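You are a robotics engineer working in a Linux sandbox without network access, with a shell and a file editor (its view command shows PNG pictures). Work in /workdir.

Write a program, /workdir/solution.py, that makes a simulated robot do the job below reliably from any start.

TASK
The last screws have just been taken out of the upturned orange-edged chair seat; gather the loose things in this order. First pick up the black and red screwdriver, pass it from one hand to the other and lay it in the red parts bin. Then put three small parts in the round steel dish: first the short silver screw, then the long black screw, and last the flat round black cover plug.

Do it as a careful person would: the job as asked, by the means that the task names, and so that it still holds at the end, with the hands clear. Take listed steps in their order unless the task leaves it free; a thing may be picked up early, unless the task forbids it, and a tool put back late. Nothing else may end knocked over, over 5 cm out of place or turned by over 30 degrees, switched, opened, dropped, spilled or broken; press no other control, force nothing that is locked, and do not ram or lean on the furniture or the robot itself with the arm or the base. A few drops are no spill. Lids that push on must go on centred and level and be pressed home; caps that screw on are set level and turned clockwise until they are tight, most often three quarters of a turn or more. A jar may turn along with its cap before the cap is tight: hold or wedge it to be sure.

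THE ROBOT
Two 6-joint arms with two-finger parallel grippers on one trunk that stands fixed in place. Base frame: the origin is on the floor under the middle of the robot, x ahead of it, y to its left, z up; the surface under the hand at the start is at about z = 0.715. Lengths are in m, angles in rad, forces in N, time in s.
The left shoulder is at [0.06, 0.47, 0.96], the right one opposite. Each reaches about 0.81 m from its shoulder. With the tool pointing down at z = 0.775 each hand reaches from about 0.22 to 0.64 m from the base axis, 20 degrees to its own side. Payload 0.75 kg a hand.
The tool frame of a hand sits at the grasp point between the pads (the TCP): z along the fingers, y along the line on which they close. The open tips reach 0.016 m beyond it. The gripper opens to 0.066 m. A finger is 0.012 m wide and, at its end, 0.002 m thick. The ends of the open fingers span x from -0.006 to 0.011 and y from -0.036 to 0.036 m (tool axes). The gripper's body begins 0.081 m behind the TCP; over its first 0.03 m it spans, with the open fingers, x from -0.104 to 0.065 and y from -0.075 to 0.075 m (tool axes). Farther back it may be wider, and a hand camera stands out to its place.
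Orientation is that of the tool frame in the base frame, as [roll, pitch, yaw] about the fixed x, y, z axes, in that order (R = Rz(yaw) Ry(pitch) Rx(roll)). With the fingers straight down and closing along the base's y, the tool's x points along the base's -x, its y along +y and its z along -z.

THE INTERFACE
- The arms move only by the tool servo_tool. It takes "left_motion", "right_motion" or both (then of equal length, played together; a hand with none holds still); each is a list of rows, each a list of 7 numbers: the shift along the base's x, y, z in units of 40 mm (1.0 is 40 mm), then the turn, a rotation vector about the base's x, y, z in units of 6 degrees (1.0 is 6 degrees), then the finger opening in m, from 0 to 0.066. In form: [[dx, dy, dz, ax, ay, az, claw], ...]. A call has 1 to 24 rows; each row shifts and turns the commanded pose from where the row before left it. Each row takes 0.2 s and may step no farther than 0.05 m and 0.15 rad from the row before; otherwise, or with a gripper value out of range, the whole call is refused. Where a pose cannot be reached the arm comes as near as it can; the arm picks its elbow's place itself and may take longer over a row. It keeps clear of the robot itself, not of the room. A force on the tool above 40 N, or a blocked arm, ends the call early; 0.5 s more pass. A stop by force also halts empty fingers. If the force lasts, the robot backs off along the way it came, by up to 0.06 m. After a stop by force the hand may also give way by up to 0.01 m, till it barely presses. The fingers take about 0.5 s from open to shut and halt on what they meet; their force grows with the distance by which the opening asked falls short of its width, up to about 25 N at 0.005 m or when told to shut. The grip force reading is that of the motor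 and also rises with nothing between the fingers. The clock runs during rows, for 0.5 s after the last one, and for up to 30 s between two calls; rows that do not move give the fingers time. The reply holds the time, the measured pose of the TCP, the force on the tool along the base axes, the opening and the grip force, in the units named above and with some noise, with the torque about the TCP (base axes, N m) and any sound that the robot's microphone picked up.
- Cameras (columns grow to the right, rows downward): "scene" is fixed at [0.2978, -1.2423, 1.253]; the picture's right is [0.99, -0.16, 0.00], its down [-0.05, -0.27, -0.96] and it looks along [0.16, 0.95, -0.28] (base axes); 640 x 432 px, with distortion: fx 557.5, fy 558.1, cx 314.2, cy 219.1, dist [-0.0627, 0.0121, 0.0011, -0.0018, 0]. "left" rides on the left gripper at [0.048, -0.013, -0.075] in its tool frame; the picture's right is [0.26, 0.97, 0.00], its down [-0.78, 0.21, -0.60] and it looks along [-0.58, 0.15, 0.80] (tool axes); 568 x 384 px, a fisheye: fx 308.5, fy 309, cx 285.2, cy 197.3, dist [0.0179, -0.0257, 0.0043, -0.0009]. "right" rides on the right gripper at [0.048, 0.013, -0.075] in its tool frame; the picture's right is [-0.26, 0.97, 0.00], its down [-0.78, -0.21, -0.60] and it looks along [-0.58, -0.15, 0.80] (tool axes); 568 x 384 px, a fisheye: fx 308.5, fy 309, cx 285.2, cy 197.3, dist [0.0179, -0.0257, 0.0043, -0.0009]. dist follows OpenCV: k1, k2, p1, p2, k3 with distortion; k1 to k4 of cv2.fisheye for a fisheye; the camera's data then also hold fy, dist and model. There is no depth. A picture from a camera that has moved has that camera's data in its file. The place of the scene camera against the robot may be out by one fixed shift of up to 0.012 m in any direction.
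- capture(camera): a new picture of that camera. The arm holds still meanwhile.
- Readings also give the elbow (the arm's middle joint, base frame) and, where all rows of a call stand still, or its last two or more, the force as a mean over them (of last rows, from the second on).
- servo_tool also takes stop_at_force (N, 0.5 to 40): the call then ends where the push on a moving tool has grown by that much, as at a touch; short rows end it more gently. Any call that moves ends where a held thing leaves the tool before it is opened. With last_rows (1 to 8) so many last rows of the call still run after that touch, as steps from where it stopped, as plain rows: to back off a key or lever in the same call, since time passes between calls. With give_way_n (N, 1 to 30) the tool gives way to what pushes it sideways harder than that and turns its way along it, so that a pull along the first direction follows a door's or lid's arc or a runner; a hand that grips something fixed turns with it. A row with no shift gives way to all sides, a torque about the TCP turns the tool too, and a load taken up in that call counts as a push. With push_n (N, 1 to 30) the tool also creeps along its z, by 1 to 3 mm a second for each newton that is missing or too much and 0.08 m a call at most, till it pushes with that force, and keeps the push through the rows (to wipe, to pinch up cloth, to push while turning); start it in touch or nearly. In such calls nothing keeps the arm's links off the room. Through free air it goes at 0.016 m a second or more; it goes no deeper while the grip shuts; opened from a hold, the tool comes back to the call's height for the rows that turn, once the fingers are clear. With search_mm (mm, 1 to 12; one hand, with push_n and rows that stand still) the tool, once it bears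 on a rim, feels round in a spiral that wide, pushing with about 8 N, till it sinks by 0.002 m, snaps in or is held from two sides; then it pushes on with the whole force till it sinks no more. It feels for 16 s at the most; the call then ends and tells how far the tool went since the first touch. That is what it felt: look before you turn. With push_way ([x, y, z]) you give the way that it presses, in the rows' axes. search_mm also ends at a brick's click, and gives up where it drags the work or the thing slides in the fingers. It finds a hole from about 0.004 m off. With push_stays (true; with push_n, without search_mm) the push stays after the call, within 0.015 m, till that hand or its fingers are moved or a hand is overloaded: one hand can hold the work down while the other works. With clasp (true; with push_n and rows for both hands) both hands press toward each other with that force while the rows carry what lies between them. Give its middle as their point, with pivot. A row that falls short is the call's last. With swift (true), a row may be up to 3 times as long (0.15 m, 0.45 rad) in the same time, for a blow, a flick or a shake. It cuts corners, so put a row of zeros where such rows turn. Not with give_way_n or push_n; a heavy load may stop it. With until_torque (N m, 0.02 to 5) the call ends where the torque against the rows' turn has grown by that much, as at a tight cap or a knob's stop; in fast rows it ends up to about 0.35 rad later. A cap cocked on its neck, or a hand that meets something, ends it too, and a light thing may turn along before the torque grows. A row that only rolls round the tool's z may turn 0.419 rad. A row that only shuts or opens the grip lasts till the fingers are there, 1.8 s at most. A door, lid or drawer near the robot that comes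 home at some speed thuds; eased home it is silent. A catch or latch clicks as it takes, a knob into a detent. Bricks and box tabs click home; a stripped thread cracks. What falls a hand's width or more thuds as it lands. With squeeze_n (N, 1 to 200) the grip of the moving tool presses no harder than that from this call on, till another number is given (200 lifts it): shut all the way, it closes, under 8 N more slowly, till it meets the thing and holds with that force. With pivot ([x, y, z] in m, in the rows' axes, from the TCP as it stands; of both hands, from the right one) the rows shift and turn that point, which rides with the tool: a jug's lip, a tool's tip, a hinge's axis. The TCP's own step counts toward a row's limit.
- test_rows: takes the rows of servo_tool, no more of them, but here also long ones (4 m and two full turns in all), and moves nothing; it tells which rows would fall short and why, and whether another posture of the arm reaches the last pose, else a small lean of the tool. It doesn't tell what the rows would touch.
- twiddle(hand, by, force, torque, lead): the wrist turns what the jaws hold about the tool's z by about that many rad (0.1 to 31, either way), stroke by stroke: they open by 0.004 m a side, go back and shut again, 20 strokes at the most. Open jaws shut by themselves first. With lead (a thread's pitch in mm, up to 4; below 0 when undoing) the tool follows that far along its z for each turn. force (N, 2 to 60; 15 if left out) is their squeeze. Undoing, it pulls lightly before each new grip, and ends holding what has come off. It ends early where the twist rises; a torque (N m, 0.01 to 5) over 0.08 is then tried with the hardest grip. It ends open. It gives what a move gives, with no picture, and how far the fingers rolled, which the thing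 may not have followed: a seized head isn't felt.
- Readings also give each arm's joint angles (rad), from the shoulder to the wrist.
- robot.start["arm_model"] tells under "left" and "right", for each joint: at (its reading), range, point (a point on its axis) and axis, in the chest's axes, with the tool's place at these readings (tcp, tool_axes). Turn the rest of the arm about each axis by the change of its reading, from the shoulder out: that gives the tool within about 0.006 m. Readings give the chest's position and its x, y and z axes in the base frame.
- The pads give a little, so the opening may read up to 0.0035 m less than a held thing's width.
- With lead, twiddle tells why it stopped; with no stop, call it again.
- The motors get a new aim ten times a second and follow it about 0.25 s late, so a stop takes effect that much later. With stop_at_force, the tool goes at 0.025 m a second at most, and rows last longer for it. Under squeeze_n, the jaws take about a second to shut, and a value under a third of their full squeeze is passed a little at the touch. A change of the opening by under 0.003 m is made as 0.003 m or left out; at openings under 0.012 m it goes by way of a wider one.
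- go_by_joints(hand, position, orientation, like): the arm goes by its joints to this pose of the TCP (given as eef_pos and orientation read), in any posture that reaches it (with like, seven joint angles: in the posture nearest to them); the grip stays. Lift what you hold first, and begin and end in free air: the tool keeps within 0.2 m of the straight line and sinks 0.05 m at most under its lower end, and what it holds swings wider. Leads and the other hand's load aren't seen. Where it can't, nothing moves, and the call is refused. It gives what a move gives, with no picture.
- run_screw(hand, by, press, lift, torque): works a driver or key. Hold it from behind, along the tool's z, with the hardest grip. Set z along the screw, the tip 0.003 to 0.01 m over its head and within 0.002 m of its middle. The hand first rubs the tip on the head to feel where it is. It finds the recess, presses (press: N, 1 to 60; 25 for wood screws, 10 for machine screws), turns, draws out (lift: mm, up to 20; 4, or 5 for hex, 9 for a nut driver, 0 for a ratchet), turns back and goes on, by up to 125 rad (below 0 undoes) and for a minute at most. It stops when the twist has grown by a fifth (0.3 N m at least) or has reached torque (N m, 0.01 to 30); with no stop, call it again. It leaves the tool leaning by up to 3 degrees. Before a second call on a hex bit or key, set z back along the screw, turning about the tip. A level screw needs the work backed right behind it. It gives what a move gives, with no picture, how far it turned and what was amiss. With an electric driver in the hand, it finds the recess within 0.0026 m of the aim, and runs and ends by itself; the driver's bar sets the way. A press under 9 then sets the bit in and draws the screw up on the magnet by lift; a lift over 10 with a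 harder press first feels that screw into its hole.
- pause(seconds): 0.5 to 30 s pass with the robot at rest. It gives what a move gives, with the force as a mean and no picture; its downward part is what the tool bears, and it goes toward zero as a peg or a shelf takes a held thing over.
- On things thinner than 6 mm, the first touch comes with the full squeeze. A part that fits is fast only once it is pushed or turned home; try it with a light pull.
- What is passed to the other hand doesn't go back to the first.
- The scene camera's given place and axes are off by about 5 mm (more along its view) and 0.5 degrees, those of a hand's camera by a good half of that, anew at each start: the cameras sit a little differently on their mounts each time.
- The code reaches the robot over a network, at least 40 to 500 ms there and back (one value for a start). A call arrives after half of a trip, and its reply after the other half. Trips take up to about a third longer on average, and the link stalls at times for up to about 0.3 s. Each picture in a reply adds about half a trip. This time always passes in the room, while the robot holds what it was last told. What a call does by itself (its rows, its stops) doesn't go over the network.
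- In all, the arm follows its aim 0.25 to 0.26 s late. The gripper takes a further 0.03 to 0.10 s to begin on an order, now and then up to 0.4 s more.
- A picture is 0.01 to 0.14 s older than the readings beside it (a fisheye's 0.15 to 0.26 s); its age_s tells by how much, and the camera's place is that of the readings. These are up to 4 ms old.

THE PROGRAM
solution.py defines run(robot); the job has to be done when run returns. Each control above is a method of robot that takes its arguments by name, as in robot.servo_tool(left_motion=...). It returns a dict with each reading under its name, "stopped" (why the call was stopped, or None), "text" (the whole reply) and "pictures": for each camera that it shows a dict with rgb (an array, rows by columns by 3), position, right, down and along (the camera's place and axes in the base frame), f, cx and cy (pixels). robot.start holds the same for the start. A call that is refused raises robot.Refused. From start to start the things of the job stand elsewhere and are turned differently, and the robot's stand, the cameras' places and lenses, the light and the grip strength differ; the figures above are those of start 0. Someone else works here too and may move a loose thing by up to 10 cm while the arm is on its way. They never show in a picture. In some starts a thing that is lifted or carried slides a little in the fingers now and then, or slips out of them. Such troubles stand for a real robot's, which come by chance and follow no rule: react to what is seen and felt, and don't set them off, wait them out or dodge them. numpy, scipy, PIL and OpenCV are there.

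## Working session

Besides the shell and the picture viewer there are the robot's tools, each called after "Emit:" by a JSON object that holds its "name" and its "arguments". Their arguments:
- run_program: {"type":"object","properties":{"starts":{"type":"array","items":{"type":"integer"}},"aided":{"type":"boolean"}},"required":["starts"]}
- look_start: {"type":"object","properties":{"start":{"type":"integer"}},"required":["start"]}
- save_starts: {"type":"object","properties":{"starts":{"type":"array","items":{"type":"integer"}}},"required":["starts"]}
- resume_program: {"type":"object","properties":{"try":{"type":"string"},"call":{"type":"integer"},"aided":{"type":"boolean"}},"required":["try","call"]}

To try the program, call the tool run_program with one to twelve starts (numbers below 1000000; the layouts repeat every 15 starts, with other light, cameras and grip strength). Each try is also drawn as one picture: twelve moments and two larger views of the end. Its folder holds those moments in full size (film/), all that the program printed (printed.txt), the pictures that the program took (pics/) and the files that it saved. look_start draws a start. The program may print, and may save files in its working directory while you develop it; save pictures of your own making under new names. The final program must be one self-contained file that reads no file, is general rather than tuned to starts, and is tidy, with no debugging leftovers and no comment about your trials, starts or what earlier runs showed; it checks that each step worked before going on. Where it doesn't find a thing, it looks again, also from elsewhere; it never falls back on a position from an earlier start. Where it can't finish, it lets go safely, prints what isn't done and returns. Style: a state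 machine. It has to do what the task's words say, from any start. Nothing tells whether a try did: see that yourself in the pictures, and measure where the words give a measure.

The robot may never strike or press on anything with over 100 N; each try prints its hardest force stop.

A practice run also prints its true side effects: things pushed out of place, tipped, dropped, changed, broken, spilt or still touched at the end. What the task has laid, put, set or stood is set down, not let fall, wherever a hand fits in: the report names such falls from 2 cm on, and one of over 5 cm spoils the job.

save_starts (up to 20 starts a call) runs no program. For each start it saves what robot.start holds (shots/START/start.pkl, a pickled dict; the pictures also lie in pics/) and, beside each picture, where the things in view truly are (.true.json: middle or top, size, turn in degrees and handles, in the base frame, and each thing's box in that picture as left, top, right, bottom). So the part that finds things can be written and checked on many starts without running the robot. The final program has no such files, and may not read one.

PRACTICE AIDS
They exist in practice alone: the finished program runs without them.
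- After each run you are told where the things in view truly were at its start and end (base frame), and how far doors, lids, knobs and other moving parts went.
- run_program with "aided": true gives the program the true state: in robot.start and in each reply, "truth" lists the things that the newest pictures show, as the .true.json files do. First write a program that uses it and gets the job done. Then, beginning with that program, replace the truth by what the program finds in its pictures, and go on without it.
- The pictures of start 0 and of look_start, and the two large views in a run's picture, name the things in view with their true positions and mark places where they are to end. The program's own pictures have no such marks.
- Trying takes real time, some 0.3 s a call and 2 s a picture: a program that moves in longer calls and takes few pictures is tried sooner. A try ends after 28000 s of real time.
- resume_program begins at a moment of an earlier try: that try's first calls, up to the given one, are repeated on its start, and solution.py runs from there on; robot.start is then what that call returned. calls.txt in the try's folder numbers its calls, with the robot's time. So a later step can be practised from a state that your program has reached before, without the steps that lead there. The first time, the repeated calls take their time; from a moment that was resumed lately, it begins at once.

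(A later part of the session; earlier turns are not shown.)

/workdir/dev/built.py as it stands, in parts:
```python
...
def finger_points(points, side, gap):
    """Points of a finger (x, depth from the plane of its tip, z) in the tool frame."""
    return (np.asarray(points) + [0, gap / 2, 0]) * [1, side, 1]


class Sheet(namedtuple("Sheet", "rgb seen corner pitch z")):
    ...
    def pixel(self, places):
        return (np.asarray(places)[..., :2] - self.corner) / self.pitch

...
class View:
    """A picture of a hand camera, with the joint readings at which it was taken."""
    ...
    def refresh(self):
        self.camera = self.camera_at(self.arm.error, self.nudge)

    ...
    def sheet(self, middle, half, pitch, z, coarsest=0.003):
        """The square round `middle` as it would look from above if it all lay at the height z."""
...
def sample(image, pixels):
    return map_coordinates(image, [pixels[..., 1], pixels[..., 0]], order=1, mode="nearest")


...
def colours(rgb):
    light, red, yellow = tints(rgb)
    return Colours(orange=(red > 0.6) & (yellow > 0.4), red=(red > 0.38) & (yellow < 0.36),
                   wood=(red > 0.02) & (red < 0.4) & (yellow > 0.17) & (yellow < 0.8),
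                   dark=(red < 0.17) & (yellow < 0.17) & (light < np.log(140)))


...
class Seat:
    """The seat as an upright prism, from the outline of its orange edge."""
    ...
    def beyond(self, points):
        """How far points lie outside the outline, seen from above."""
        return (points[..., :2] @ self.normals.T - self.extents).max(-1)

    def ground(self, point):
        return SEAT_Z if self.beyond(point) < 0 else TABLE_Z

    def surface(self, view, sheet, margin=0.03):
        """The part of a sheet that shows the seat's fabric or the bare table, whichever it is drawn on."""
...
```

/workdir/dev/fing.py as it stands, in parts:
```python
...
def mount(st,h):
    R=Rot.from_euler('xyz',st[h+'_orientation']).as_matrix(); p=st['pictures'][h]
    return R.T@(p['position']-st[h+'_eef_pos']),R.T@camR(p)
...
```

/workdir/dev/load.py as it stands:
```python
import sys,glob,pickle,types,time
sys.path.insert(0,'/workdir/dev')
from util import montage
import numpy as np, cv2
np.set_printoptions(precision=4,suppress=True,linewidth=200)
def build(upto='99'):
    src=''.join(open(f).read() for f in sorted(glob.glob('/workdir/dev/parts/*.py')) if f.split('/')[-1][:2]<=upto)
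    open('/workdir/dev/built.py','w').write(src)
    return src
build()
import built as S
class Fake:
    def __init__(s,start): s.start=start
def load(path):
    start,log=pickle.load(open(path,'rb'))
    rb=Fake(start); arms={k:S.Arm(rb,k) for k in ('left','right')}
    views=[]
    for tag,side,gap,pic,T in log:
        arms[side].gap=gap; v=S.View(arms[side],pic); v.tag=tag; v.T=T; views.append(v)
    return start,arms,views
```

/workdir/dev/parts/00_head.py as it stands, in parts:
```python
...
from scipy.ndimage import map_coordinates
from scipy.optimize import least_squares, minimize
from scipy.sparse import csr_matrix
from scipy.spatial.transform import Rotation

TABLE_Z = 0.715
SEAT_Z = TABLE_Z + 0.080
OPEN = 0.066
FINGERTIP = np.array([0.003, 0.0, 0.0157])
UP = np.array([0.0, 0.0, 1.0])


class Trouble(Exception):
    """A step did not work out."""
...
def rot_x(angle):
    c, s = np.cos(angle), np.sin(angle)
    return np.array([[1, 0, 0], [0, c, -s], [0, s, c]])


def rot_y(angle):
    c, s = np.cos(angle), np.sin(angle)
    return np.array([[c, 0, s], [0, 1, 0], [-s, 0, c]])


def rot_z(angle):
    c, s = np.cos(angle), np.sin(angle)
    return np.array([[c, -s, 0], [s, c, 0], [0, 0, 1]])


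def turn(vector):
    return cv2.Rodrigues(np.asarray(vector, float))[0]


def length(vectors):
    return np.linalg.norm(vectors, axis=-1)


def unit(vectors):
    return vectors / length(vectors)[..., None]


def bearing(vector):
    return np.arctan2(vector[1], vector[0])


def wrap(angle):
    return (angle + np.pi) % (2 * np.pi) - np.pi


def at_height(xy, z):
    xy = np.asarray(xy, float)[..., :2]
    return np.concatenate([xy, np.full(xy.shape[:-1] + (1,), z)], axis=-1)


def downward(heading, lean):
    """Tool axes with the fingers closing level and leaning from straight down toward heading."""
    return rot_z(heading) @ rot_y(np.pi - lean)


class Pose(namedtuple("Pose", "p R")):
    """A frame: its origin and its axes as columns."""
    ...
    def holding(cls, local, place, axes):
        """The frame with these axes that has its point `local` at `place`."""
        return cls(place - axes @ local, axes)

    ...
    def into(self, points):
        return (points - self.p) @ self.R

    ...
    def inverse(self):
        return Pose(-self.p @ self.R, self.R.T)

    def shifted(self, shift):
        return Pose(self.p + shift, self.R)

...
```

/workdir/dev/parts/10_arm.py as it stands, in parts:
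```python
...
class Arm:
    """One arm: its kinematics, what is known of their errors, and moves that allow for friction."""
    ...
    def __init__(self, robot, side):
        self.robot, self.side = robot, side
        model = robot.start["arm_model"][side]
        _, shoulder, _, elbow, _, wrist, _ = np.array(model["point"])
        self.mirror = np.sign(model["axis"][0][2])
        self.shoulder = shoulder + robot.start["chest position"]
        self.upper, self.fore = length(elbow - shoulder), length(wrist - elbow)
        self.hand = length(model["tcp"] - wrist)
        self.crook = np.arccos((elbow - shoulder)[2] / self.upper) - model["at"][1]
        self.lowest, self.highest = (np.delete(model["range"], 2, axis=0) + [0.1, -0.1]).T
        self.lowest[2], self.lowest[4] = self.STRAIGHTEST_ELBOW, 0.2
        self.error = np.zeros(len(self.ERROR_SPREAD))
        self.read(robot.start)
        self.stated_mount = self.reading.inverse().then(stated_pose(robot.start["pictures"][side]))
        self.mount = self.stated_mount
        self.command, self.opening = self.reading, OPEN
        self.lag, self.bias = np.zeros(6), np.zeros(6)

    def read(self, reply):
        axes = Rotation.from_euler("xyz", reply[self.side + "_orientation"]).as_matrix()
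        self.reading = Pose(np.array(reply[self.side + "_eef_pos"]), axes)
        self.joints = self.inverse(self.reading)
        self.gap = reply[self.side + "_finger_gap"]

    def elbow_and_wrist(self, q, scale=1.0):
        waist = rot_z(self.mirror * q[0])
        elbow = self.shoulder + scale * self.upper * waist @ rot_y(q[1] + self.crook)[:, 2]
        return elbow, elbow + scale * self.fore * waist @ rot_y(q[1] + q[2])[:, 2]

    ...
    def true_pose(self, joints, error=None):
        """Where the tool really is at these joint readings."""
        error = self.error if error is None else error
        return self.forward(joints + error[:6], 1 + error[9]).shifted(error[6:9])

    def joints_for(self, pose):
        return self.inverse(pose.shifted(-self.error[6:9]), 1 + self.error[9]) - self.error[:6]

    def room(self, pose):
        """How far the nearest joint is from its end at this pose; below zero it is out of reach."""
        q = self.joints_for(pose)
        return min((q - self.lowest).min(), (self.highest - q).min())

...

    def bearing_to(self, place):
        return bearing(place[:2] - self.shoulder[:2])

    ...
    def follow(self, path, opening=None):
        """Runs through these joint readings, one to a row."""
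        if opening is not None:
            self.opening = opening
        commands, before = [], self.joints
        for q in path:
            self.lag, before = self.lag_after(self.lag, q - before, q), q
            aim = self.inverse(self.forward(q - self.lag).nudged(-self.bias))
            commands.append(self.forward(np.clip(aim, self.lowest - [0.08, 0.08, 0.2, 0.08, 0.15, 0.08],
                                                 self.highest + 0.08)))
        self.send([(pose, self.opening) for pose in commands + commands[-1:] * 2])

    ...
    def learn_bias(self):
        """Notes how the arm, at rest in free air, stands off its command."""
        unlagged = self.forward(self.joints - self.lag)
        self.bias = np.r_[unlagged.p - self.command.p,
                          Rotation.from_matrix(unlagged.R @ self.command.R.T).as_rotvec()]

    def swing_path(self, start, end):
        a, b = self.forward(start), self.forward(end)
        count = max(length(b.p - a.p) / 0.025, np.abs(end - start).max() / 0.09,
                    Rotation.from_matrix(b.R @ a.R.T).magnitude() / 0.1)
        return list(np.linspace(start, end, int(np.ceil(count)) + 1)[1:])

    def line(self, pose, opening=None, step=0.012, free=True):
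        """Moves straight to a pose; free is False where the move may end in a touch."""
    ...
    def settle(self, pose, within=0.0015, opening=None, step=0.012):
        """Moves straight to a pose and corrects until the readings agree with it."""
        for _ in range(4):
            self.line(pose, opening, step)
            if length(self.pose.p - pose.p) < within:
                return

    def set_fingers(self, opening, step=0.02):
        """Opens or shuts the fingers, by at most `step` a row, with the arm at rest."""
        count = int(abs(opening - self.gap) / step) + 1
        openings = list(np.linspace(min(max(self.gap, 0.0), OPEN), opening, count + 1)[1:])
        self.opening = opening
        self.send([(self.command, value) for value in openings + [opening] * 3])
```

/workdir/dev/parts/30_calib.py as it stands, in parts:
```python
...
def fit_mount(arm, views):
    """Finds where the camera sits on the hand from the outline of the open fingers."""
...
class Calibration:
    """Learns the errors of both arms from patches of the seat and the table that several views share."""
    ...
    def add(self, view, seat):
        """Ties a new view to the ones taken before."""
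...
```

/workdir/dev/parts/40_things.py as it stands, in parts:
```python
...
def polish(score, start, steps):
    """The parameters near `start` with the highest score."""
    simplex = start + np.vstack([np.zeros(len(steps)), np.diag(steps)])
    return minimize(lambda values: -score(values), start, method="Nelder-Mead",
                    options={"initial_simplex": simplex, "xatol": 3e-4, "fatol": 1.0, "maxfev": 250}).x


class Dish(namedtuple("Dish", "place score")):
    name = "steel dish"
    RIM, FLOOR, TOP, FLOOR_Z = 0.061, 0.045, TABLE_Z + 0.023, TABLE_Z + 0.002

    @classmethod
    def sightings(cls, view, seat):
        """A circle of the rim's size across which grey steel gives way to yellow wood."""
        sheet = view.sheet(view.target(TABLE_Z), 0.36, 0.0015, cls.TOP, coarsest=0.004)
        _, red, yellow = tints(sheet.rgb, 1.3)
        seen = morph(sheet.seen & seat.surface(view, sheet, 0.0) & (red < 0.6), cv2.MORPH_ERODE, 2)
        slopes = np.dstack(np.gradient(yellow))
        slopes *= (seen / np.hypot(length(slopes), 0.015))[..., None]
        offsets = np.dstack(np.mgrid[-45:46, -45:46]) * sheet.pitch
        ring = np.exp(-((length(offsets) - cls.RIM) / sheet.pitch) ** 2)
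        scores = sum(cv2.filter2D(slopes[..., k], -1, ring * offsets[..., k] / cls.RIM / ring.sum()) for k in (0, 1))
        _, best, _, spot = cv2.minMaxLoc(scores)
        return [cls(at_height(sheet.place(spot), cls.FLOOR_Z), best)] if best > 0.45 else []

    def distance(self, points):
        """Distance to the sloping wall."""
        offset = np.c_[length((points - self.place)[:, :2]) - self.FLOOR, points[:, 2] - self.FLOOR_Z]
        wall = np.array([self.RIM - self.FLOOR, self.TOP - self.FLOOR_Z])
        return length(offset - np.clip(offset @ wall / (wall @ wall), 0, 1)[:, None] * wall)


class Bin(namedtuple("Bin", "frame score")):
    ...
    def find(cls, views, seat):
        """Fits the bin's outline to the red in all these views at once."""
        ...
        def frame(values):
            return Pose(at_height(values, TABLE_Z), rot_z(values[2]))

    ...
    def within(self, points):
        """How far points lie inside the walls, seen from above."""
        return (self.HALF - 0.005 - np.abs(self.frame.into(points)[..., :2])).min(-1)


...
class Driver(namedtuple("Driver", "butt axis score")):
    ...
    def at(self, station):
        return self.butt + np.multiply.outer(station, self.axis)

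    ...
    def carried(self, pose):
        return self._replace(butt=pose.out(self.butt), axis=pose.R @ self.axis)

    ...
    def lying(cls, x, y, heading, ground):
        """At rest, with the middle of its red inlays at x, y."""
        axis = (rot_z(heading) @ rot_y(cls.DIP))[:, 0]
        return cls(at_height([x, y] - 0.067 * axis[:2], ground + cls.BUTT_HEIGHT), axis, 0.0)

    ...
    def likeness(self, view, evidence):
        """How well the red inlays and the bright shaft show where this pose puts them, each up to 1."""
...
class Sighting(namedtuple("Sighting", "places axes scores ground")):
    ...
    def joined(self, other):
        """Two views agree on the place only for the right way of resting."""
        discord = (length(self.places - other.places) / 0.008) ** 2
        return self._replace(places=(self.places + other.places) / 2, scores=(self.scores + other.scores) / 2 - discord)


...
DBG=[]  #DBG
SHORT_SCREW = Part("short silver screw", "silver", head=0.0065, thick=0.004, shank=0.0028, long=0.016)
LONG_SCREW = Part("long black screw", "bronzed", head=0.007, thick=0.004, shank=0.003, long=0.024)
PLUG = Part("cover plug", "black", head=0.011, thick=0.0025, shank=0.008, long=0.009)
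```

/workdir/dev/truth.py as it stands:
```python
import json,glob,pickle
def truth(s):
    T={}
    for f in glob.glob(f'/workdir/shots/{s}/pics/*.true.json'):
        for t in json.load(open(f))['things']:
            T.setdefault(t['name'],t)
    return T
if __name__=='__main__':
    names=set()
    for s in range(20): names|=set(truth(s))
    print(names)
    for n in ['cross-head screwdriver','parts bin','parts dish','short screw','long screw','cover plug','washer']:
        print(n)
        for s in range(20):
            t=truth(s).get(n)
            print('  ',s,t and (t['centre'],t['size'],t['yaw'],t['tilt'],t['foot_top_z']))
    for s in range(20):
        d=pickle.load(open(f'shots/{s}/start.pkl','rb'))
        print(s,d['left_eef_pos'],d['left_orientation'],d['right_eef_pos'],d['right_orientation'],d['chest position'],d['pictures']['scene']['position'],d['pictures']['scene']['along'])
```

View /workdir/dev/m.png

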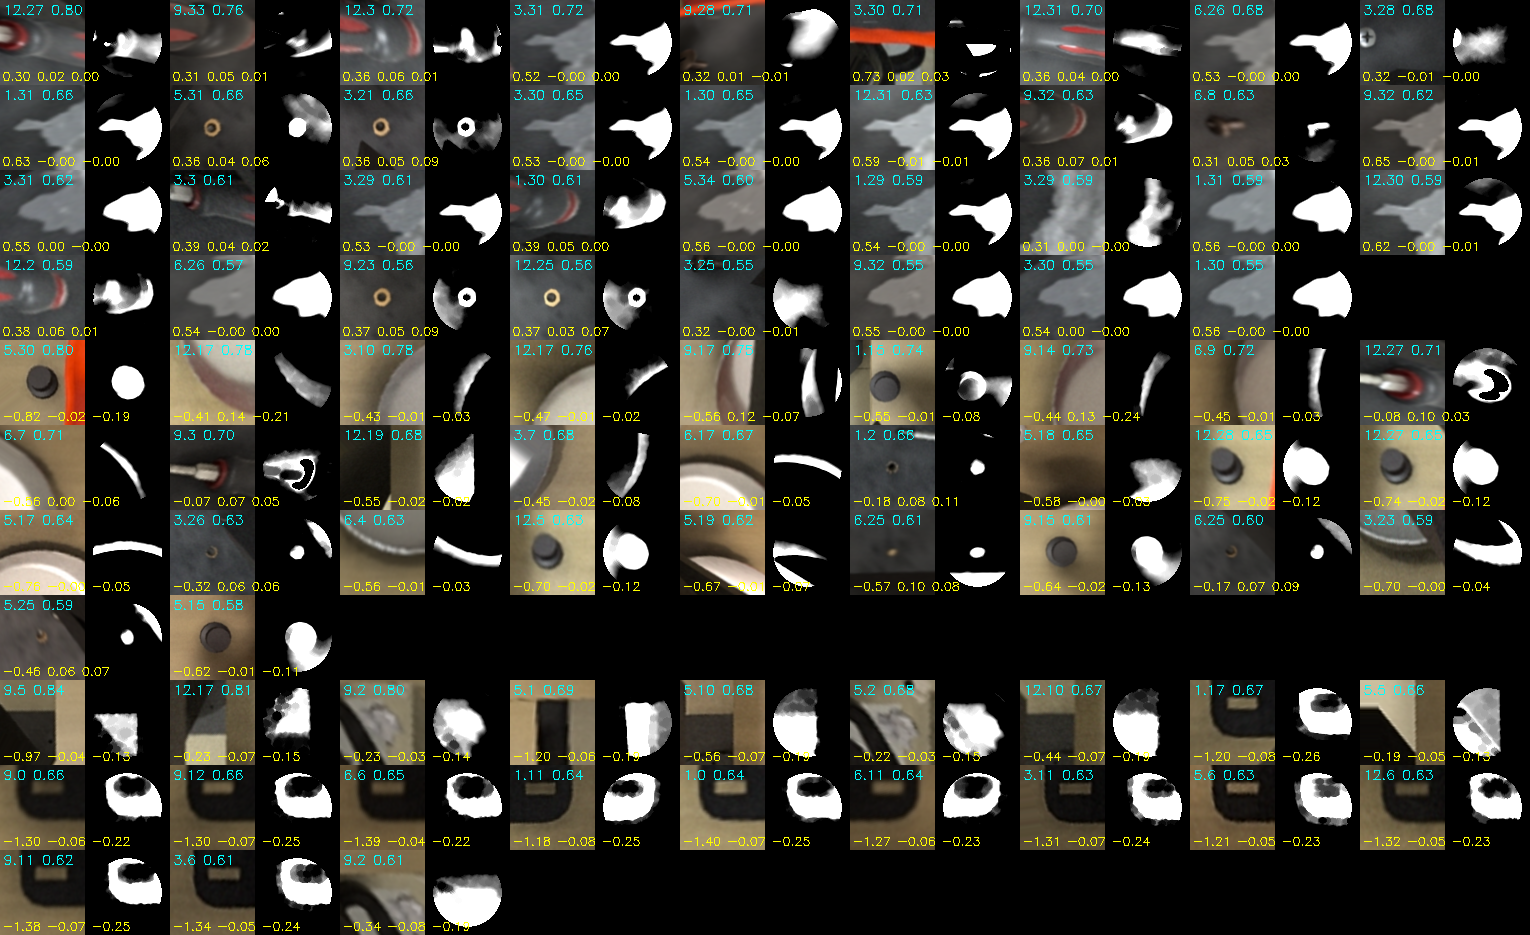

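```bash
cd /workdir/dev && cat > parts/50_plan.py <<'EOF'


# ---------------------------------------------------------------- planning

def finger_spheres():
    sections = np.array(View.FINGER_SECTIONS)[::-1]
    for z in (0.0145, 0.008, 0.0, -0.01, -0.022, -0.036, -0.05, -0.064, -0.078):
        x0, x1, y0, y1 = (np.interp(z, sections[:, 0], column) for column in sections.T[1:])
        radius = min((y1 - y0) / 2, 0.008)
        for x, y in itertools.product((x0 + radius, x1 - radius), (y0 + radius, y1 - radius)):
            yield x, y, z, radius + 0.05 * (0.0145 - z)


FINGER_SPHERES = np.array(list(finger_spheres()))
BODY_SPHERES = np.array([(0.007, -0.033, -0.098, 0.033), (0.007, 0.033, -0.098, 0.033), (0.054, 0, -0.084, 0.026),
                         (0.035, 0, -0.11, 0.03), (-0.085, 0, -0.118, 0.04), (-0.045, 0, -0.12, 0.032),
                         (0, 0, -0.135, 0.046), (0, 0, -0.17, 0.046)])


def hand_spheres(pose, gap):
    """Balls (x, y, z, radius) that cover the hand."""
    fingers = [finger_points(FINGER_SPHERES[:, :3], side, gap) for side in (-1, 1)]
    return np.column_stack([pose.out(np.vstack(fingers + [BODY_SPHERES[:, :3]])),
                            np.concatenate([FINGER_SPHERES[:, 3]] * 2 + [BODY_SPHERES[:, 3]])])


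def arm_spheres(arm, pose, gap):
    forearm = np.linspace(*arm.elbow_and_wrist(arm.joints_for(pose)), 6)
    return np.vstack([hand_spheres(pose, gap), np.column_stack([forearm, np.full(6, 0.048)])])


def apart(first, second):
    return (cdist(first[:, :3], second[:, :3]) - first[:, 3:] - second[:, 3]).min()


def short(value, wanted):
    """Cost of falling short of a wanted length: 1 for each millimetre."""
    return 1000 * max(wanted - value, 0.0)


def strain(arm, pose):
    """Cost of a pose near or beyond the end of the arm's reach."""
    return 0.1 * short(arm.room(pose), 0.0) + 0.001 * short(arm.room(pose), 0.25)


def cheapest(cost, bounds, rounds=25):
    """The best values within the bounds, and whether they meet all demands."""
    result = differential_evolution(lambda values: cost(*values), bounds, maxiter=rounds, popsize=14,
                                    tol=0.005, recombination=0.9, polish=False, seed=0)
    LOG('cheapest',cost.__qualname__,round(result.fun,2),result.x.round(3),result.nfev)  #DBG
    return result.x, result.fun < 2.5


def grip_on(station, tilt):
    """The screwdriver in the frame of a hand that has it at this distance from the butt."""
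    axis = rot_y(tilt)[:, 0]
    return Driver(np.array([0.002, 0.0, -0.004]) - station * axis, axis, 0.0)


def hand_for(held, station, place, heading, rise, roll):
    """The pose of a hand that brings a point of the held screwdriver to a place."""
    down = unit(UP - held.axis * held.axis[2])
    own = np.column_stack([held.axis, [0.0, np.sign(held.axis[0]), 0.0], down])
    return Pose.holding(held.at(station), place, rot_z(heading) @ rot_y(-rise) @ rot_x(np.pi + roll) @ own.T)


def backed(pose, distance):
    return pose.shifted(-distance * pose.R[:, 2])


class Scene:
    """What stands where, and the hand poses that suit it."""

    STAND = np.array([0.175, 0.84])
    PART_GAP, SHAFT_GAP = 0.038, 0.04

    def __init__(self):
        self.seat = self.bin = self.dish = None

    def clearance(self, spheres):
        points = spheres[:, :3]
        distances = [points[:, 2] - TABLE_Z, length(np.maximum(points[:, ::2] - self.STAND, 0))]
        if self.seat:
            distances.append(np.maximum(self.seat.beyond(points) - 0.008, points[:, 2] - SEAT_Z))
        distances += [thing.distance(points) - 0.004 for thing in (self.bin, self.dish) if thing]
        return (np.min(distances, axis=0) - spheres[:, 3]).min()

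    def unfit(self, arm, pose, gap, margin=0.0):
        return strain(arm, pose) + short(self.clearance(hand_spheres(pose, gap)), margin)

    def route(self, arm, other, goal, gap):
        """Joint readings that lead to a pose, with the shoulder raised wherever something is in the way."""
        others = arm_spheres(other, other.pose, other.gap)

        def free(joints):
            pose = arm.true_pose(joints)
            spheres = np.vstack([arm_spheres(arm, pose, gap), arm.load_at(pose)])
            return min(self.clearance(spheres), apart(spheres, others))

        path = np.array([arm.joints] + arm.swing_path(arm.joints, arm.joints_for(goal)))
        steps, shoulder = np.arange(len(path)), np.eye(6)[1]
        margins = np.minimum(np.minimum(free(path[0]) + 0.015 * steps, free(path[-1]) + 0.015 * steps[::-1]), 0.04)
        lifts = np.array([next((lift for lift in np.arange(0, 0.7, 0.02) if free(q - lift * shoulder) >= margin), np.inf)
                          for q, margin in zip(path, margins)])
        if np.isinf(lifts).any():
            raise Trouble(f"the {arm.side} arm has no free way")
        lifts = (lifts - 0.04 * np.maximum(np.abs(steps[:, None] - steps) - 1, 0)).max(1)
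        raised = path - np.outer(lifts, shoulder)
        return [q for ends in zip([path[0], *raised], [*raised, path[-1]]) for q in arm.swing_path(*ends, 1.3)]

    def lookout(self, arm, target, distance, slant=0.0, heading=None):
        """A pose from which the camera has the target in plain view, from above or slanted to one side."""
        outward = arm.bearing_to(target)
        sight = rot_y(-0.3)[:, 2]

        def pose(swing, lean, roll):
            return Pose.holding(arm.mount.p + distance * sight, target,
                                rot_z(outward) @ rot_x(roll) @ rot_y(-lean) @ downward(swing, -0.3))

        def cost(swing, lean, roll):
            hand = pose(swing, lean, roll)
            wanted = 0.0 if heading is None else wrap(2 * (heading - outward)) / 2
            return (lean ** 2 + (roll - slant) ** 2 + 0.2 * (swing - wanted) ** 2 + strain(arm, hand)
                    + short(self.clearance(np.vstack([hand_spheres(hand, OPEN), arm.load_at(hand)])), 0.04))

        values, fine = cheapest(cost, [(-1.3, 1.3), (-0.4, 1.2), (-0.5, 0.5)], 15)
        return pose(*values) if fine else None

    def pinch(self, arm, place, ground, tips, heading=None, slack=0.25, gap=PART_GAP):
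        """A pose with `place` between the pads and the fingertips `tips` above the ground, or None."""
        outward = arm.bearing_to(place)

        def pose(swing, lean):
            depth = (place[2] - ground - tips - 0.005 * abs(np.sin(lean))) / np.cos(lean)
            return Pose.holding(FINGERTIP - depth * UP, place, downward(outward + swing, lean))

        def cost(swing, lean):
            hand = pose(swing, lean)
            askew = 0.0 if heading is None else abs(wrap(2 * (outward + swing - heading)) / 2)
            return (lean ** 2 + 0.05 * swing ** 2 + 3 * askew ** 2 + 0.03 * short(slack, askew)
                    + self.unfit(arm, hand, gap) + 0.002 * self.unfit(arm, backed(hand, 0.02), gap + 0.02)
                    + self.unfit(arm, backed(hand, 0.07), gap, 0.005))

        values, fine = cheapest(cost, [(-2.6, 2.6), (-0.7, 0.72)])
        return pose(*values) if fine else None

    def dish_pose(self, arm, held, lean, taken):
        """A pose that holds the point `held` of the hand just over a free spot of the dish's floor."""
        def pose(radius, angle, swing, more):
            spot = self.dish.place + radius * rot_z(angle)[:, 0] + (0.002 + 0.006 * abs(more)) * UP
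            return Pose.holding(held, spot, downward(arm.bearing_to(spot) + swing, lean + more))

        def cost(radius, angle, swing, more):
            hand = pose(radius, angle, swing, more)
            footprint = hand.out(held + np.outer([-0.01, 0.0, 0.01], [0, 1, 0]))
            room = cdist(footprint[:, :2], taken[:, :2]).min(initial=0.1)
            return (0.05 * short(room, 0.018) + 100 * radius ** 2 + 0.05 * swing ** 2 + more ** 2
                    + self.unfit(arm, hand, 0.034) + self.unfit(arm, hand.shifted(0.05 * UP), 0.034))

        values, fine = cheapest(cost, [(0, 0.027), (-np.pi, np.pi), (-1.5, 1.5), (-0.6, 0.6)])
        return pose(*values) if fine else None

    # The butt's place in the bin, the turn off the line to the far corner, the shaft's rise, the hand's roll.
    LAYING = [(-0.048, 0.048), (-0.088, 0.088), (-0.7, 0.7), (0.0, 1.0), (-1.1, 1.1)]

    def laying(self, held, x, y, swerve, rise, roll):
        """The pose that rests the butt on the bin's floor, and the shift that leads out of the bin."""
        butt = self.bin.frame.out(np.array([x, y, Bin.FLOOR_Z - TABLE_Z + Driver.RADII[0]]))
        heading = bearing(self.bin.frame.out(at_height(-np.sign([x, y]) * Bin.HALF, 0)) - butt) + swerve
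        return (hand_for(held, Driver.STATIONS[0], butt, heading, rise, roll),
                self.bin.frame.R @ [-0.4 * x, -0.3 * y, 0.13])

    def laying_cost(self, arm, held, *values):
        hand, out = self.laying(held, *values)
        driver, (rise, roll) = held.carried(hand), values[3:]
        tip = driver.at(Driver.STATIONS[0]) + (Driver.LENGTH - Driver.STATIONS[0]) * unit(driver.axis * [1, 1, 0])
        return (1.5 * rise + 0.1 * roll ** 2 + 0.012 * short(self.bin.within(tip), 0.006)
                + short(self.bin.distance(driver.at(Driver.STATIONS[4:])).min(), 0.014)
                + self.unfit(arm, hand, 0.02, 0.004) + self.unfit(arm, hand.shifted(0.3 * out), 0.02, 0.004)
                + strain(arm, hand.shifted(out)))

    def plan_laying(self, arm, held):
        values, fine = cheapest(lambda *values: self.laying_cost(arm, held, *values), self.LAYING, 70)
        if not fine:
            raise Trouble("the hand cannot get the screwdriver down into the bin")
        return self.laying(held, *values)

    def shaft_grip(self, arm):
        """The hold on the shaft that gets the screwdriver flattest into the bin."""
        def cost(station, tilt, *values):
            return 3 * (station - 0.15) + 0.2 * tilt ** 2 + self.laying_cost(arm, grip_on(station, tilt), *values)

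        return cheapest(cost, [(0.16, 0.2), (-0.2, 0.65)] + self.LAYING, 80)[0][:2]

    def meeting(self, giver, held, taker, station, tilt):
        """Poses of both hands for the handover, low over the seat."""
        def poses(x, y, z, heading, rise, roll, spread):
            place = np.array([x, y, z])
            return (hand_for(held, station, place, heading, rise, roll - spread / 2),
                    hand_for(grip_on(station, tilt), station, place, heading, rise, roll + spread / 2))

        def cost(*values):
            give, take = poses(*values)
            driver, (z, _, rise, _, spread) = held.carried(give), values[2:]
            giving = hand_spheres(give, OPEN)
            return (2 * (z - SEAT_Z) + rise ** 2 + 0.5 * (abs(spread) - 1.3) ** 2 + 0.1 * take.R[2, 1] ** 2
                    + 0.004 * short(-self.seat.beyond(driver.at(np.array([0.03, 0.16]))).max(), 0.07)
                    + 0.02 * taker.joints_for(take)[5] ** 2 + short(self.clearance(driver.spheres()), 0.04)
                    + self.unfit(giver, give, OPEN, 0.03) + self.unfit(taker, take, self.SHAFT_GAP, 0.03)
                    + strain(taker, backed(take, -0.02))
                    + short(apart(giving, hand_spheres(take, self.SHAFT_GAP)), 0.025))

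        values, fine = cheapest(cost, [(0.3, 0.62), (-0.15, 0.2), (SEAT_Z + 0.05, SEAT_Z + 0.2), (0, 2 * np.pi),
                                       (-0.5, 0.5), (-0.6, 0.6), (-2.0, 2.0)], 60)
        if not fine:
            raise Trouble("the hands cannot meet")
        return poses(*values)
EOF
cat > parts/60_job.py <<'EOF'


# ---------------------------------------------------------------- the job

# Hand, place of the tool, swing off the line from the shoulder and lean, both in degrees.
SURVEY = [("right", (0.36, -0.42, 1.02), 0, -10), ("left", (0.38, 0.33, 1.02), 15, -12),
          ("left", (0.52, 0.25, 0.98), 35, -5), ("left", (0.50, 0.10, 0.96), 10, 8),
          ("left", (0.36, 0.08, 0.96), 55, 0), ("left", (0.36, 0.22, 0.94), -25, 10),
          ("right", (0.52, -0.33, 1.00), -15, -10), ("right", (0.50, -0.14, 0.98), 15, 3),
          ("right", (0.42, 0.02, 0.96), -20, 20), ("right", (0.30, 0.00, 0.94), -35, 0),
          ("right", (0.30, -0.18, 0.96), 15, -15)]
SEARCH_SPOTS = [np.array(spot) for spot in itertools.product((0.28, 0.42, 0.56, 0.7), (-0.36, -0.18, 0.0, 0.18, 0.36))]
MOST_SETBACKS = 7


class Job:
    """The state machine: each state is a method that does one step, checks it and returns the next state."""

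    def __init__(self, robot):
        self.robot, self.scene = robot, Scene()
        self.left, self.right = self.arms = [Arm(robot, "left"), Arm(robot, "right")]
        self.calibration = None
        self.todo = [Driver, SHORT_SCREW, LONG_SCREW, PLUG]
        self.setbacks = Counter()
        self.passed = False
        self.arm = self.left
        self.found = self.held = self.lead = self.resume = None

    def run(self):
        state = self.survey
        while state:
            LOG('STATE', state.__name__)  #DBG
            try:
                state = state()
            except (Trouble, self.robot.Refused) as trouble:
                print(f"{state.__name__}: {trouble}")
                self.setbacks[len(self.todo)] += 1
                if state == self.finish:
                    break
                state = self.recover if self.setbacks[len(self.todo)] <= MOST_SETBACKS else self.finish
        print("Not put away: " + ", ".join(thing.name for thing in self.todo) if self.todo else "All put away.")

    # ------------------------------------------------------------ moving and looking

    def other(self, arm):
        return self.right if arm is self.left else self.left

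    def travel(self, arm, pose, opening=None):
        gap = arm.gap if opening is None else opening
        arm.follow(self.scene.route(arm, self.other(arm), pose, max(gap, arm.gap)), opening)
        arm.learn_bias()

    def park(self, arm):
        place = np.array([0.34, arm.shoulder[1], 1.0])
        if length(arm.pose.p - place) > 0.08:
            self.travel(arm, Pose(place, downward(0.0, 0.0)))

    def go(self, arm, pose, opening=None):
        self.park(self.other(arm))
        self.travel(arm, pose, opening)

    def look(self, arm):
        view = View(arm, self.robot.capture(camera=arm.side)["pictures"][arm.side])
        if self.calibration:
            self.calibration.add(view, self.scene.seat)
            self.note_dish([view])
        return view

    def note_dish(self, views):
        dishes = [dish for view in views for dish in Dish.sightings(view, self.scene.seat)]
        self.scene.dish = max((dish for dish in dishes if dish.score > 0.5), key=merit, default=self.scene.dish)

    def look_at(self, target, distance, arm=None, **how):
        if arm is None:
            reach = [length((target - arm.shoulder)[:2]) for arm in self.arms]
            arm = self.right if reach[1] < max(reach[0], 0.68) else self.left
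        pose = self.scene.lookout(arm, target, distance, **how)
        if pose:
            self.go(arm, pose, None if len(arm.load) else OPEN)
        return self.look(arm)

    def leads(self, thing):
        """Where to look for a thing: where it was last, and then ever farther round there."""
        seat = self.scene.seat
        if self.lead is None:
            sightings = [found for view in self.calibration.views for found in thing.sightings(view, seat)]
            self.lead = max(sightings, key=merit).place if sightings else self.scene.dish.place
        spots = [self.lead] + sorted(SEARCH_SPOTS, key=lambda spot: length(spot - self.lead[:2]))
        return [at_height(spot, seat.ground(spot)) for spot in spots]

    def shut(self, arm, narrowest, widest):
        arm.set_fingers(0.0, 0.006)
        LOG('gap', arm.side, arm.gap)  #DBG
        if not narrowest <= arm.gap <= widest:
            width = arm.gap
            arm.set_fingers(min(width + 0.03, OPEN))
            raise Trouble(f"the {arm.side} fingers shut to {1000 * width:.0f} mm, which is no proper hold")

    @staticmethod
    def let_go(arm, by):
        arm.load = NO_LOAD
        arm.set_fingers(min(arm.gap + by, OPEN), 0.005)

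    # ------------------------------------------------------------ states

    def survey(self):
        views = []
        for side, place, swing, lean in SURVEY:
            arm, place = getattr(self, side), np.array(place) + 0.01 * self.setbacks[len(self.todo)] * UP
            self.go(arm, Pose(place, downward(arm.bearing_to(place) + np.radians(swing), np.radians(lean))), OPEN)
            views.append(self.look(arm))
        for arm in self.arms:
            fit_mount(arm, [view for view in views if view.arm is arm])
        for view in views:
            view.refresh()
        calibration = Calibration(self.arms, views, Seat(views))
        self.scene.seat, self.calibration = Seat(views), calibration
        self.note_dish(views)
        return self.find_containers

    def find_containers(self):
        scene = self.scene
        for spot in SEARCH_SPOTS:
            scene.bin = scene.bin or Bin.find(self.calibration.views[-len(SURVEY):], scene.seat)
            if scene.bin and scene.dish:
                return self.find_driver
            self.look_at(at_height(spot, TABLE_Z), 0.38)
        raise Trouble("the bin or the dish is not in sight")

    def find_driver(self):
        for target in self.leads(Driver):
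            sightings = Driver.sightings(self.look_at(target, 0.32), self.scene.seat)
            if sightings:
                self.found = max(sightings, key=merit)
                self.lead = self.found.place
                return self.pick_driver
        raise Trouble("the screwdriver is not in sight")

    def driver_pinch(self, arm):
        driver = self.found
        for station in (0.062, 0.075, 0.105):
            place = driver.at(station)
            pose = self.scene.pinch(arm, place, self.scene.seat.ground(place), 0.003, bearing(driver.axis), 0.03, 0.06)
            if pose:
                return pose
        raise Trouble("the screwdriver is out of reach")

    def pick_driver(self):
        arm = self.arm = self.right if self.passed else self.left
        self.go(arm, backed(self.driver_pinch(arm), 0.07), 0.06)
        seen = self.found.seen_again(self.look(arm), UP)
        if not seen:
            raise Trouble("the screwdriver is no longer where it was")
        pose = self.driver_pinch(arm)
        arm.approach(pose)
        self.shut(arm, 0.015, 0.036)
        self.held = self.found.between_fingers(arm.pose)
        arm.load, self.resume = self.held.spheres(), self.lay_driver if self.passed else self.hand_over
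        arm.line(backed(pose, 0.03).shifted(0.04 * UP))
        return self.resume

    def hand_over(self):
        scene, giver, taker = self.scene, self.left, self.right
        station, tilt = scene.shaft_grip(taker)
        give, take = scene.meeting(giver, self.held, taker, station, tilt)
        self.go(giver, give)
        giver.settle(give, 0.005)
        self.travel(taker, backed(take, 0.1), OPEN)
        driver = self.held.carried(giver.pose).seen_again(self.look(taker), giver.pose.R[:, 1])
        if not driver:
            raise Trouble("the right camera does not see the screwdriver in the left hand")
        wanted = grip_on(station, tilt)
        take = Pose.holding(wanted.at(station), driver.at(station), turn(np.cross(take.R @ wanted.axis, driver.axis)) @ take.R)
        taker.approach(take, scene.SHAFT_GAP)
        SNAP(self,'pre-take')  #DBG
        self.shut(taker, 0.002, 0.012)
        self.held = driver.between_fingers(taker.pose)
        self.arm, self.passed, self.resume, taker.load = taker, True, self.lay_driver, self.held.spheres()
        self.let_go(giver, 0.04)
        giver.line(backed(giver.pose, 0.1))
        driver = self.held.carried(taker.pose).seen_again(self.look(giver), taker.pose.R[:, 1])
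        SNAP(self,'taken')  #DBG
        if driver:
            self.held = driver.between_fingers(taker.pose)
            taker.load = self.held.spheres()
        return self.lay_driver

    def lay_driver(self):
        scene, arm = self.scene, self.arm
        pose, out = scene.plan_laying(arm, self.held)
        self.go(arm, pose.shifted(out))
        SNAP(self,'over bin')  #DBG
        arm.line(pose.shifted(out))
        arm.line(pose.shifted(0.25 * out))
        arm.line(pose, step=0.006, free=False)
        SNAP(self,'in bin')  #DBG
        self.let_go(arm, 0.016)
        arm.line(pose.shifted(out))
        return self.check_driver

    def check_driver(self):
        view = self.look_at(self.scene.bin.place, 0.36, self.right)
        SNAP(self,'laid')  #DBG
        return self.next_thing()

    def next_thing(self):
        self.todo.pop(0)
        self.lead = None
        return self.find_part if self.todo else self.finish

    def sight_part(self, view, near=None):
        """The sightings of the part in hand outside the dish, best first."""
        sightings = [found for found in self.todo[0].sightings(view, self.scene.seat)
                     if length((found.place - self.scene.dish.place)[:2]) > Dish.RIM]
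        if near:
            sightings = [found.joined(near) for found in sightings]
        LOG('sight',[(f.place.round(4),f.axis.round(2),round(f.score,2)) for f in sightings if f.score>0.5])  #DBG
        return sorted((found for found in sightings if found.score > 0.8), key=merit, reverse=True)

    def find_part(self):
        for target in self.leads(self.todo[0]):
            for first in self.sight_part(self.look_at(target, 0.27, slant=-0.15))[:2]:
                for self.found in self.sight_part(self.look_at(first.place, 0.21, slant=0.2), first)[:1]:
                    self.lead = self.found.place
                    return self.pick_part
        raise Trouble(f"the {self.todo[0].name} is not in sight")

    def part_pinch(self, arm, place, axis, ground):
        return self.scene.pinch(arm, place, ground, max(place[2] - ground - 0.009, 0.002),
                                None if abs(axis[2]) > 0.9 else bearing(axis))

    def pick_part(self):
        part, found = self.todo[0], self.found
        for arm in (self.right, self.left):
            pose = self.part_pinch(arm, found.place, found.axis, found.ground)
            if pose:
                break
        else:
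            raise Trouble(f"the {part.name} is out of reach")
        self.arm = arm
        self.go(arm, backed(pose, 0.07), Scene.PART_GAP)
        posture = found.scores.argmax()
        shifts = [seen.places[posture] - found.place for seen in part.sightings(self.look(arm), self.scene.seat)]
        shift = min(shifts, key=length, default=np.zeros(3))
        LOG('shift',shift*1000,len(shifts))  #DBG
        pose = pose.shifted(shift * (length(shift) < 0.006))
        arm.approach(pose)
        SNAP(self,'pre-pinch')  #DBG
        self.shut(arm, 1.2 * part.shank, max(2 * part.head, part.long) + 0.002)
        foot = arm.pose.into(at_height(found.place + shift, found.ground)) * [1, 0, 1]
        self.held = foot, np.arcsin(-pose.R[2, 0]), found.axis @ pose.R
        arm.load, self.resume = np.array([[*foot - 0.008 * UP, 0.012]]), self.lay_part if arm is self.right else self.bring_nearer
        arm.line(backed(pose, 0.03).shifted(0.025 * UP))
        SNAP(self,'lifted')  #DBG
        return self.resume

    def set_down(self, pose):
        arm = self.arm
        arm.line(pose.shifted(0.02 * UP))
        arm.line(pose.shifted(0.008 * UP), step=0.004)
        arm.line(pose, step=0.003, free=False)
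        LOG('set_down err',(arm.pose.p-pose.p)*1000)  #DBG
        self.lead = arm.pose.out(self.held[0])
        SNAP(self,'pre-release')  #DBG
        self.let_go(arm, 0.014)
        arm.line(backed(pose, 0.02).shifted(0.04 * UP))

    def bring_nearer(self):
        """The left hand cannot reach the dish, so it sets the part down where the right one can."""
        pose = self.scene.relay_pose(self.left, self.right, *self.held, self.calibration.views)
        self.go(self.left, pose.shifted(0.05 * UP))
        self.set_down(pose)
        return self.find_part

    def lay_part(self):
        scene, arm = self.scene, self.arm
        pose = scene.dish_pose(arm, *self.held[:2], np.zeros((0, 3)))
        self.go(arm, pose.shifted(0.06 * UP))
        self.look(arm)
        pose = scene.dish_pose(arm, *self.held[:2], np.zeros((0, 3)))
        self.go(arm, pose.shifted(0.05 * UP))
        self.set_down(pose)
        return self.check_part

    def check_part(self):
        view = self.look_at(self.scene.dish.place, 0.25, self.right)
        return self.next_thing()

    def recover(self):
        """Gets the hands into free air and takes the job up again where it stands."""
        raise SystemExit  #DBG

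    def finish(self):
        for arm in (self.arm, self.other(self.arm)):
            self.park(arm)


def merit(sighting):
    return sighting.score


def run(robot):
    Job(robot).run()
EOF
python - <<'EOF'
p='/workdir/dev/parts/00_head.py'; s=open(p).read()
s=s.replace("import least_squares, minimize","import differential_evolution, least_squares, minimize").replace("from scipy.spatial.transform","from scipy.spatial.distance import cdist\nfrom scipy.spatial.transform")
s=s.replace("UP = np.array([0.0, 0.0, 1.0])\n","UP = np.array([0.0, 0.0, 1.0])\nNO_LOAD = np.zeros((0, 4))\nLOG=lambda *a: print(*a)  #DBG\n")
open(p,'w').write(s)
p='/workdir/dev/parts/10_arm.py'; s=open(p).read()
s=s.replace("self.command, self.opening = self.reading, OPEN","self.command, self.opening, self.load = self.reading, OPEN, NO_LOAD")
s=s.replace('''    def bearing_to(''','''    def load_at(self, pose):
        """Balls (x, y, z, radius) that cover what the hand holds."""
        return np.column_stack([pose.out(self.load[:, :3]), self.load[:, 3]])

    def bearing_to(''')
s=s.replace('''        return min((q - self.lowest).min(), (self.highest - q).min())''','''        beyond = length(pose.p - self.hand * pose.R[:, 2] - self.shoulder) - self.upper - self.fore
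        return min((q - self.lowest).min(), (self.highest - q).min()) - 10 * max(beyond, 0.0)''')
s=s.replace("commands[-1:] * 2]","commands[-1:] * 3]")
s=s.replace("def swing_path(self, start, end):","def swing_path(self, start, end, pace=1.0):").replace("int(np.ceil(count)) + 1","int(np.ceil(count / pace)) + 1")
s=s.replace('''    def set_fingers(''','''    def approach(self, pose, opening=None):
        """Closes in on a pose along the fingers, in ever shorter moves that each correct the last."""
        for distance, step in ((0.03, 0.012), (0.01, 0.006), (0.0, 0.004)):
            self.line(pose.shifted(-distance * pose.R[:, 2]), opening, step)
            LOG('approach',distance,((self.pose.p-pose.shifted(-distance * pose.R[:, 2]).p)*1000).round(1))  #DBG
        for _ in range(2):
            if length(self.pose.p - pose.p) > 0.002:
                self.line(pose)
                LOG('approach +',((self.pose.p-pose.p)*1000).round(1))  #DBG

    def set_fingers(''')
open(p,'w').write(s)
p='/workdir/dev/parts/40_things.py'; s=open(p).read()
s=s.replace('''    @classmethod
    def sightings(cls, view, seat):
        found, evidence''','''    def seen_again(self, view, normal):
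        """The pose near this one, in the plane with this normal, that the view shows; or None."""
        evidence, sideways = self.evidence(view), np.cross(normal, self.axis)

        def moved(along, aside, angle):
            axis = unit(self.axis + angle * sideways)
            return Driver(self.at(0.1 + along) + aside * sideways - 0.1 * axis, axis, 0.0)

        def score(values):
            return moved(*values).likeness(view, evidence).sum() - length(values * np.array([1, 1, 0.1]))

        guesses = sorted(itertools.product(np.linspace(-0.024, 0.024, 5), np.linspace(-0.032, 0.032, 17),
                                           np.linspace(-0.4, 0.4, 17)), key=score)
        best = max((polish(score, np.array(guess), (0.004, 0.002, 0.02)) for guess in guesses[-3:]), key=score)
        LOG('seen_again',best*1000,moved(*best).likeness(view, evidence))  #DBG
        return moved(*best) if moved(*best).likeness(view, evidence)[0] > 0.4 else None

    def between_fingers(self, pose):
        """This pose in the frame of a hand whose fingers have drawn it to their middle."""
        held = self.carried(pose.inverse())
        return Driver(held.butt * [1, 0, 1], unit(held.axis * [1, 0, 1]), 0.0)

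    @classmethod
    def sightings(cls, view, seat):
        found, evidence''')
open(p,'w').write(s)
p='/workdir/dev/parts/50_plan.py'; s=open(p).read()
s=s.replace('''    # The butt's place in the bin''','''    def relay_pose(self, giver, taker, held, lean, axis, views):
        """A pose in which the giver sets a part down on bare table within the taker's reach."""
        sheets = [view.sheet((0.4, 0.0), 0.3, 0.003, TABLE_Z) for view in views]
        seen = np.array([sheet.seen & self.seat.surface(view, sheet, 0.0) for view, sheet in zip(views, sheets)])
        wood = (seen & [colours(sheet.rgb).wood for sheet in sheets]).sum(0) > 0.6 * seen.sum(0)
        room = cv2.distanceTransform(wood.astype(np.uint8), cv2.DIST_L2, 5) * sheets[0].pitch

        def pose(x, y, swing, more):
            spot = np.array([x, y, TABLE_Z + 0.001 + 0.006 * abs(more)])
            return Pose.holding(held, spot, downward(giver.bearing_to(spot) + swing, lean + more))

        def cost(x, y, swing, more):
            hand, spot = pose(x, y, swing, more), np.array([[x, y, TABLE_Z]])
            free = min(sample(room, sheets[0].pixel(spot))[0], self.dish.distance(spot)[0] - 0.015)
            return (0.03 * short(free, 0.065) + 0.05 * swing ** 2 + more ** 2 + self.unfit(giver, hand, 0.034)
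                    + strain(taker, Pose.holding(FINGERTIP, spot[0], downward(taker.bearing_to(spot[0]), 0.0))))

        values, fine = cheapest(cost, [(0.24, 0.55), (-0.2, 0.1), (-1.0, 1.0), (-0.5, 0.7)], 40)
        if not fine:
            raise Trouble("there is no bare spot that both hands reach")
        return pose(*values)

    # The butt's place in the bin''')
open(p,'w').write(s)
EOF
cat > t11.py <<'EOF'
from load import *
from truth import truth
S.LOG=lambda *a: print('   ',*a[1:])
start,arms,views,seat0=pickle.load(open('/workdir/dev/cal_5.pkl','rb')); c0=np.array(views[-1].T['short screw']['centre'][:2])
import copy
def world(s):
    T=truth(s); rb=Fake(pickle.load(open(f'/workdir/shots/{s}/start.pkl','rb'))); L,R=S.Arm(rb,'left'),S.Arm(rb,'right')
    sc=S.Scene(); seat=copy.deepcopy(seat0); d=np.array(T['cross-head screwdriver']['centre'][:2])-[0.166,0.068]-c0; seat.outline=seat.outline+d; seat.extents=seat.extents+seat.normals@d; sc.seat=seat
    b=T['parts bin']; sc.bin=S.Bin(S.Pose(S.at_height(b['centre'],S.TABLE_Z),S.rot_z(np.radians(b['yaw']))),1); sc.dish=S.Dish(S.at_height(T['parts dish']['centre'],S.Dish.FLOOR_Z),1)
    D=T['cross-head screwdriver']; h=np.radians(D['yaw']); p=np.array(D['centre'][:2])-0.05*np.array([np.cos(h),np.sin(h)])
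    return T,L,R,sc,S.Driver.lying(*p,h,S.SEAT_Z),c0+d
if __name__=='__main__':
  for s in map(int,sys.argv[1:]):
    T,L,R,sc,drv,sh=world(s); t=time.time()
    print(s,'bin dist %.2f rel yaw %.0f'%(S.length((sc.bin.place-R.shoulder)[:2]),np.degrees(S.wrap(S.bearing(sc.bin.frame.R[:,1])-R.bearing_to(sc.bin.place)))))
    pose=sc.pinch(L,drv.at(0.062),S.SEAT_Z,0.003,S.bearing(drv.axis),0.03,0.06)
    st,tilt=sc.shaft_grip(R)
    try: sc.meeting(L,drv.between_fingers(pose),R,st,tilt)
    except Exception as e: print('   ',e)
    print('    t',round(time.time()-t))
EOF
(python t11.py 0 1 2 3 4 5 6 7 > o1.txt 2>&1 & sleep 2; python t11.py 8 9 10 11 12 13 14 > o2.txt 2>&1; wait); cat o1.txt o2.txt | sed 's/Scene.//; s/.<locals>.cost//'
```

```text
0 bin dist 0.66 rel yaw -84
    pinch 0.36 [0.495 0.43 ] 448
    shaft_grip 1.25 [ 0.18   0.14   0.047 -0.088 -0.06   0.752  0.494] 7056
    meeting 3.0 [ 0.415  0.061  0.862  3.262 -0.098  0.049 -2.   ] 4704
    the hands cannot meet
    t 7
1 bin dist 0.74 rel yaw 94
    pinch 0.29 [0.432 0.397] 448
    shaft_grip 7.58 [ 0.186  0.483  0.016 -0.001  0.7    0.036 -0.028] 6664
    meeting 0.17 [ 0.414  0.08   0.856  3.798 -0.117  0.258 -1.49 ] 5978
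    t 8
2 bin dist 0.62 rel yaw 3
    pinch 0.24 [0.575 0.353] 420
    shaft_grip 0.47 [ 0.16   0.416  0.048  0.088  0.068  0.257 -0.391] 7938
    meeting 5.06 [ 0.417  0.018  0.871  3.939 -0.09   0.199 -1.908] 3332
    the hands cannot meet
    t 7
3 bin dist 0.64 rel yaw 105
    pinch 0.41 [0.499 0.451] 476
    shaft_grip 1.11 [0.2   0.455 0.047 0.087 0.043 0.598 0.493] 7938
    meeting 0.13 [ 0.411  0.063  0.851  3.903 -0.086  0.292 -1.224] 5978
    t 8
4 bin dist 0.64 rel yaw -93
    pinch 0.28 [0.597 0.373] 392
    shaft_grip 1.01 [ 0.196  0.177  0.047 -0.088 -0.053  0.559  0.575] 7938
    meeting 0.16 [ 0.366  0.041  0.855  3.88  -0.065  0.228 -1.442] 5978
    t 8
5 bin dist 0.65 rel yaw 38
    pinch 0.31 [0.609 0.383] 448
    shaft_grip 0.58 [ 0.162  0.449 -0.048  0.087 -0.065  0.271  0.443] 7938
    meeting 7.19 [ 0.499 -0.006  0.884  3.525 -0.073  0.348 -1.898] 2940
    the hands cannot meet
    t 6
6 bin dist 0.67 rel yaw -13
    pinch 25.39 [0.101 0.72 ] 644
    shaft_grip 0.76 [ 0.197  0.536 -0.048  0.088 -0.066  0.32   0.673] 7938
    'NoneType' object has no attribute 'inverse'
    t 5
7 bin dist 0.61 rel yaw -62
    pinch 0.12 [0.44  0.317] 392
    shaft_grip 0.85 [ 0.167  0.511 -0.047  0.088 -0.287  0.296 -0.133] 7938
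    meeting 0.28 [ 0.398  0.1    0.87   3.631  0.001  0.214 -1.726] 5978
    t 9
8 bin dist 0.72 rel yaw 3
    pinch 0.38 [0.488 0.442] 700
    shaft_grip 0.86 [ 0.199  0.613 -0.048  0.088 -0.066  0.335  0.702] 7938
    meeting 0.14 [ 0.48   0.013  0.851  3.982 -0.044  0.191 -1.19 ] 5978
    t 9
9 bin dist 0.55 rel yaw -118
    pinch 21.4 [0.227 0.72 ] 672
    shaft_grip 0.54 [ 0.16   0.219  0.048  0.088  0.073  0.332 -0.152] 7938
    'NoneType' object has no attribute 'inverse'
    t 5
10 bin dist 0.65 rel yaw 101
    pinch 0.04 [0.4   0.177] 476
    shaft_grip 1.15 [0.2   0.478 0.046 0.088 0.053 0.611 0.544] 7938
    meeting 0.15 [ 0.359  0.106  0.848  4.089 -0.167  0.435 -1.262] 5292
    t 8
11 bin dist 0.55 rel yaw -109
    pinch 0.09 [0.448 0.285] 420
    shaft_grip 0.56 [ 0.16   0.222  0.047  0.088  0.066  0.345 -0.168] 7938
    meeting 0.41 [0.431 0.087 0.863 5.085 0.056 0.161 1.813] 5978
    t 8
12 bin dist 0.58 rel yaw -101
    pinch 0.02 [0.483 0.071] 560
    shaft_grip 0.84 [ 0.16   0.067 -0.     0.088 -0.487  0.326 -0.226] 7938
    meeting 0.24 [ 0.407  0.087  0.857  5.198 -0.097  0.032  1.553] 5194
    t 8
13 bin dist 0.62 rel yaw -153
    pinch 0.05 [0.466 0.196] 504
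    shaft_grip 0.72 [ 0.16   0.343  0.046 -0.088 -0.005  0.393  0.413] 7938
    meeting 0.18 [ 0.376  0.103  0.855  3.41  -0.066  0.17  -1.5  ] 5978
    t 9
14 bin dist 0.55 rel yaw 139
    pinch 0.72 [0.592 0.669] 588
    shaft_grip 0.59 [ 0.162  0.256 -0.048 -0.086  0.058  0.358 -0.223] 7938
    meeting 34.46 [ 0.472 -0.006  0.886  3.661 -0.138  0.203 -1.919] 2156
    the hands cannot meet
    t 6
```

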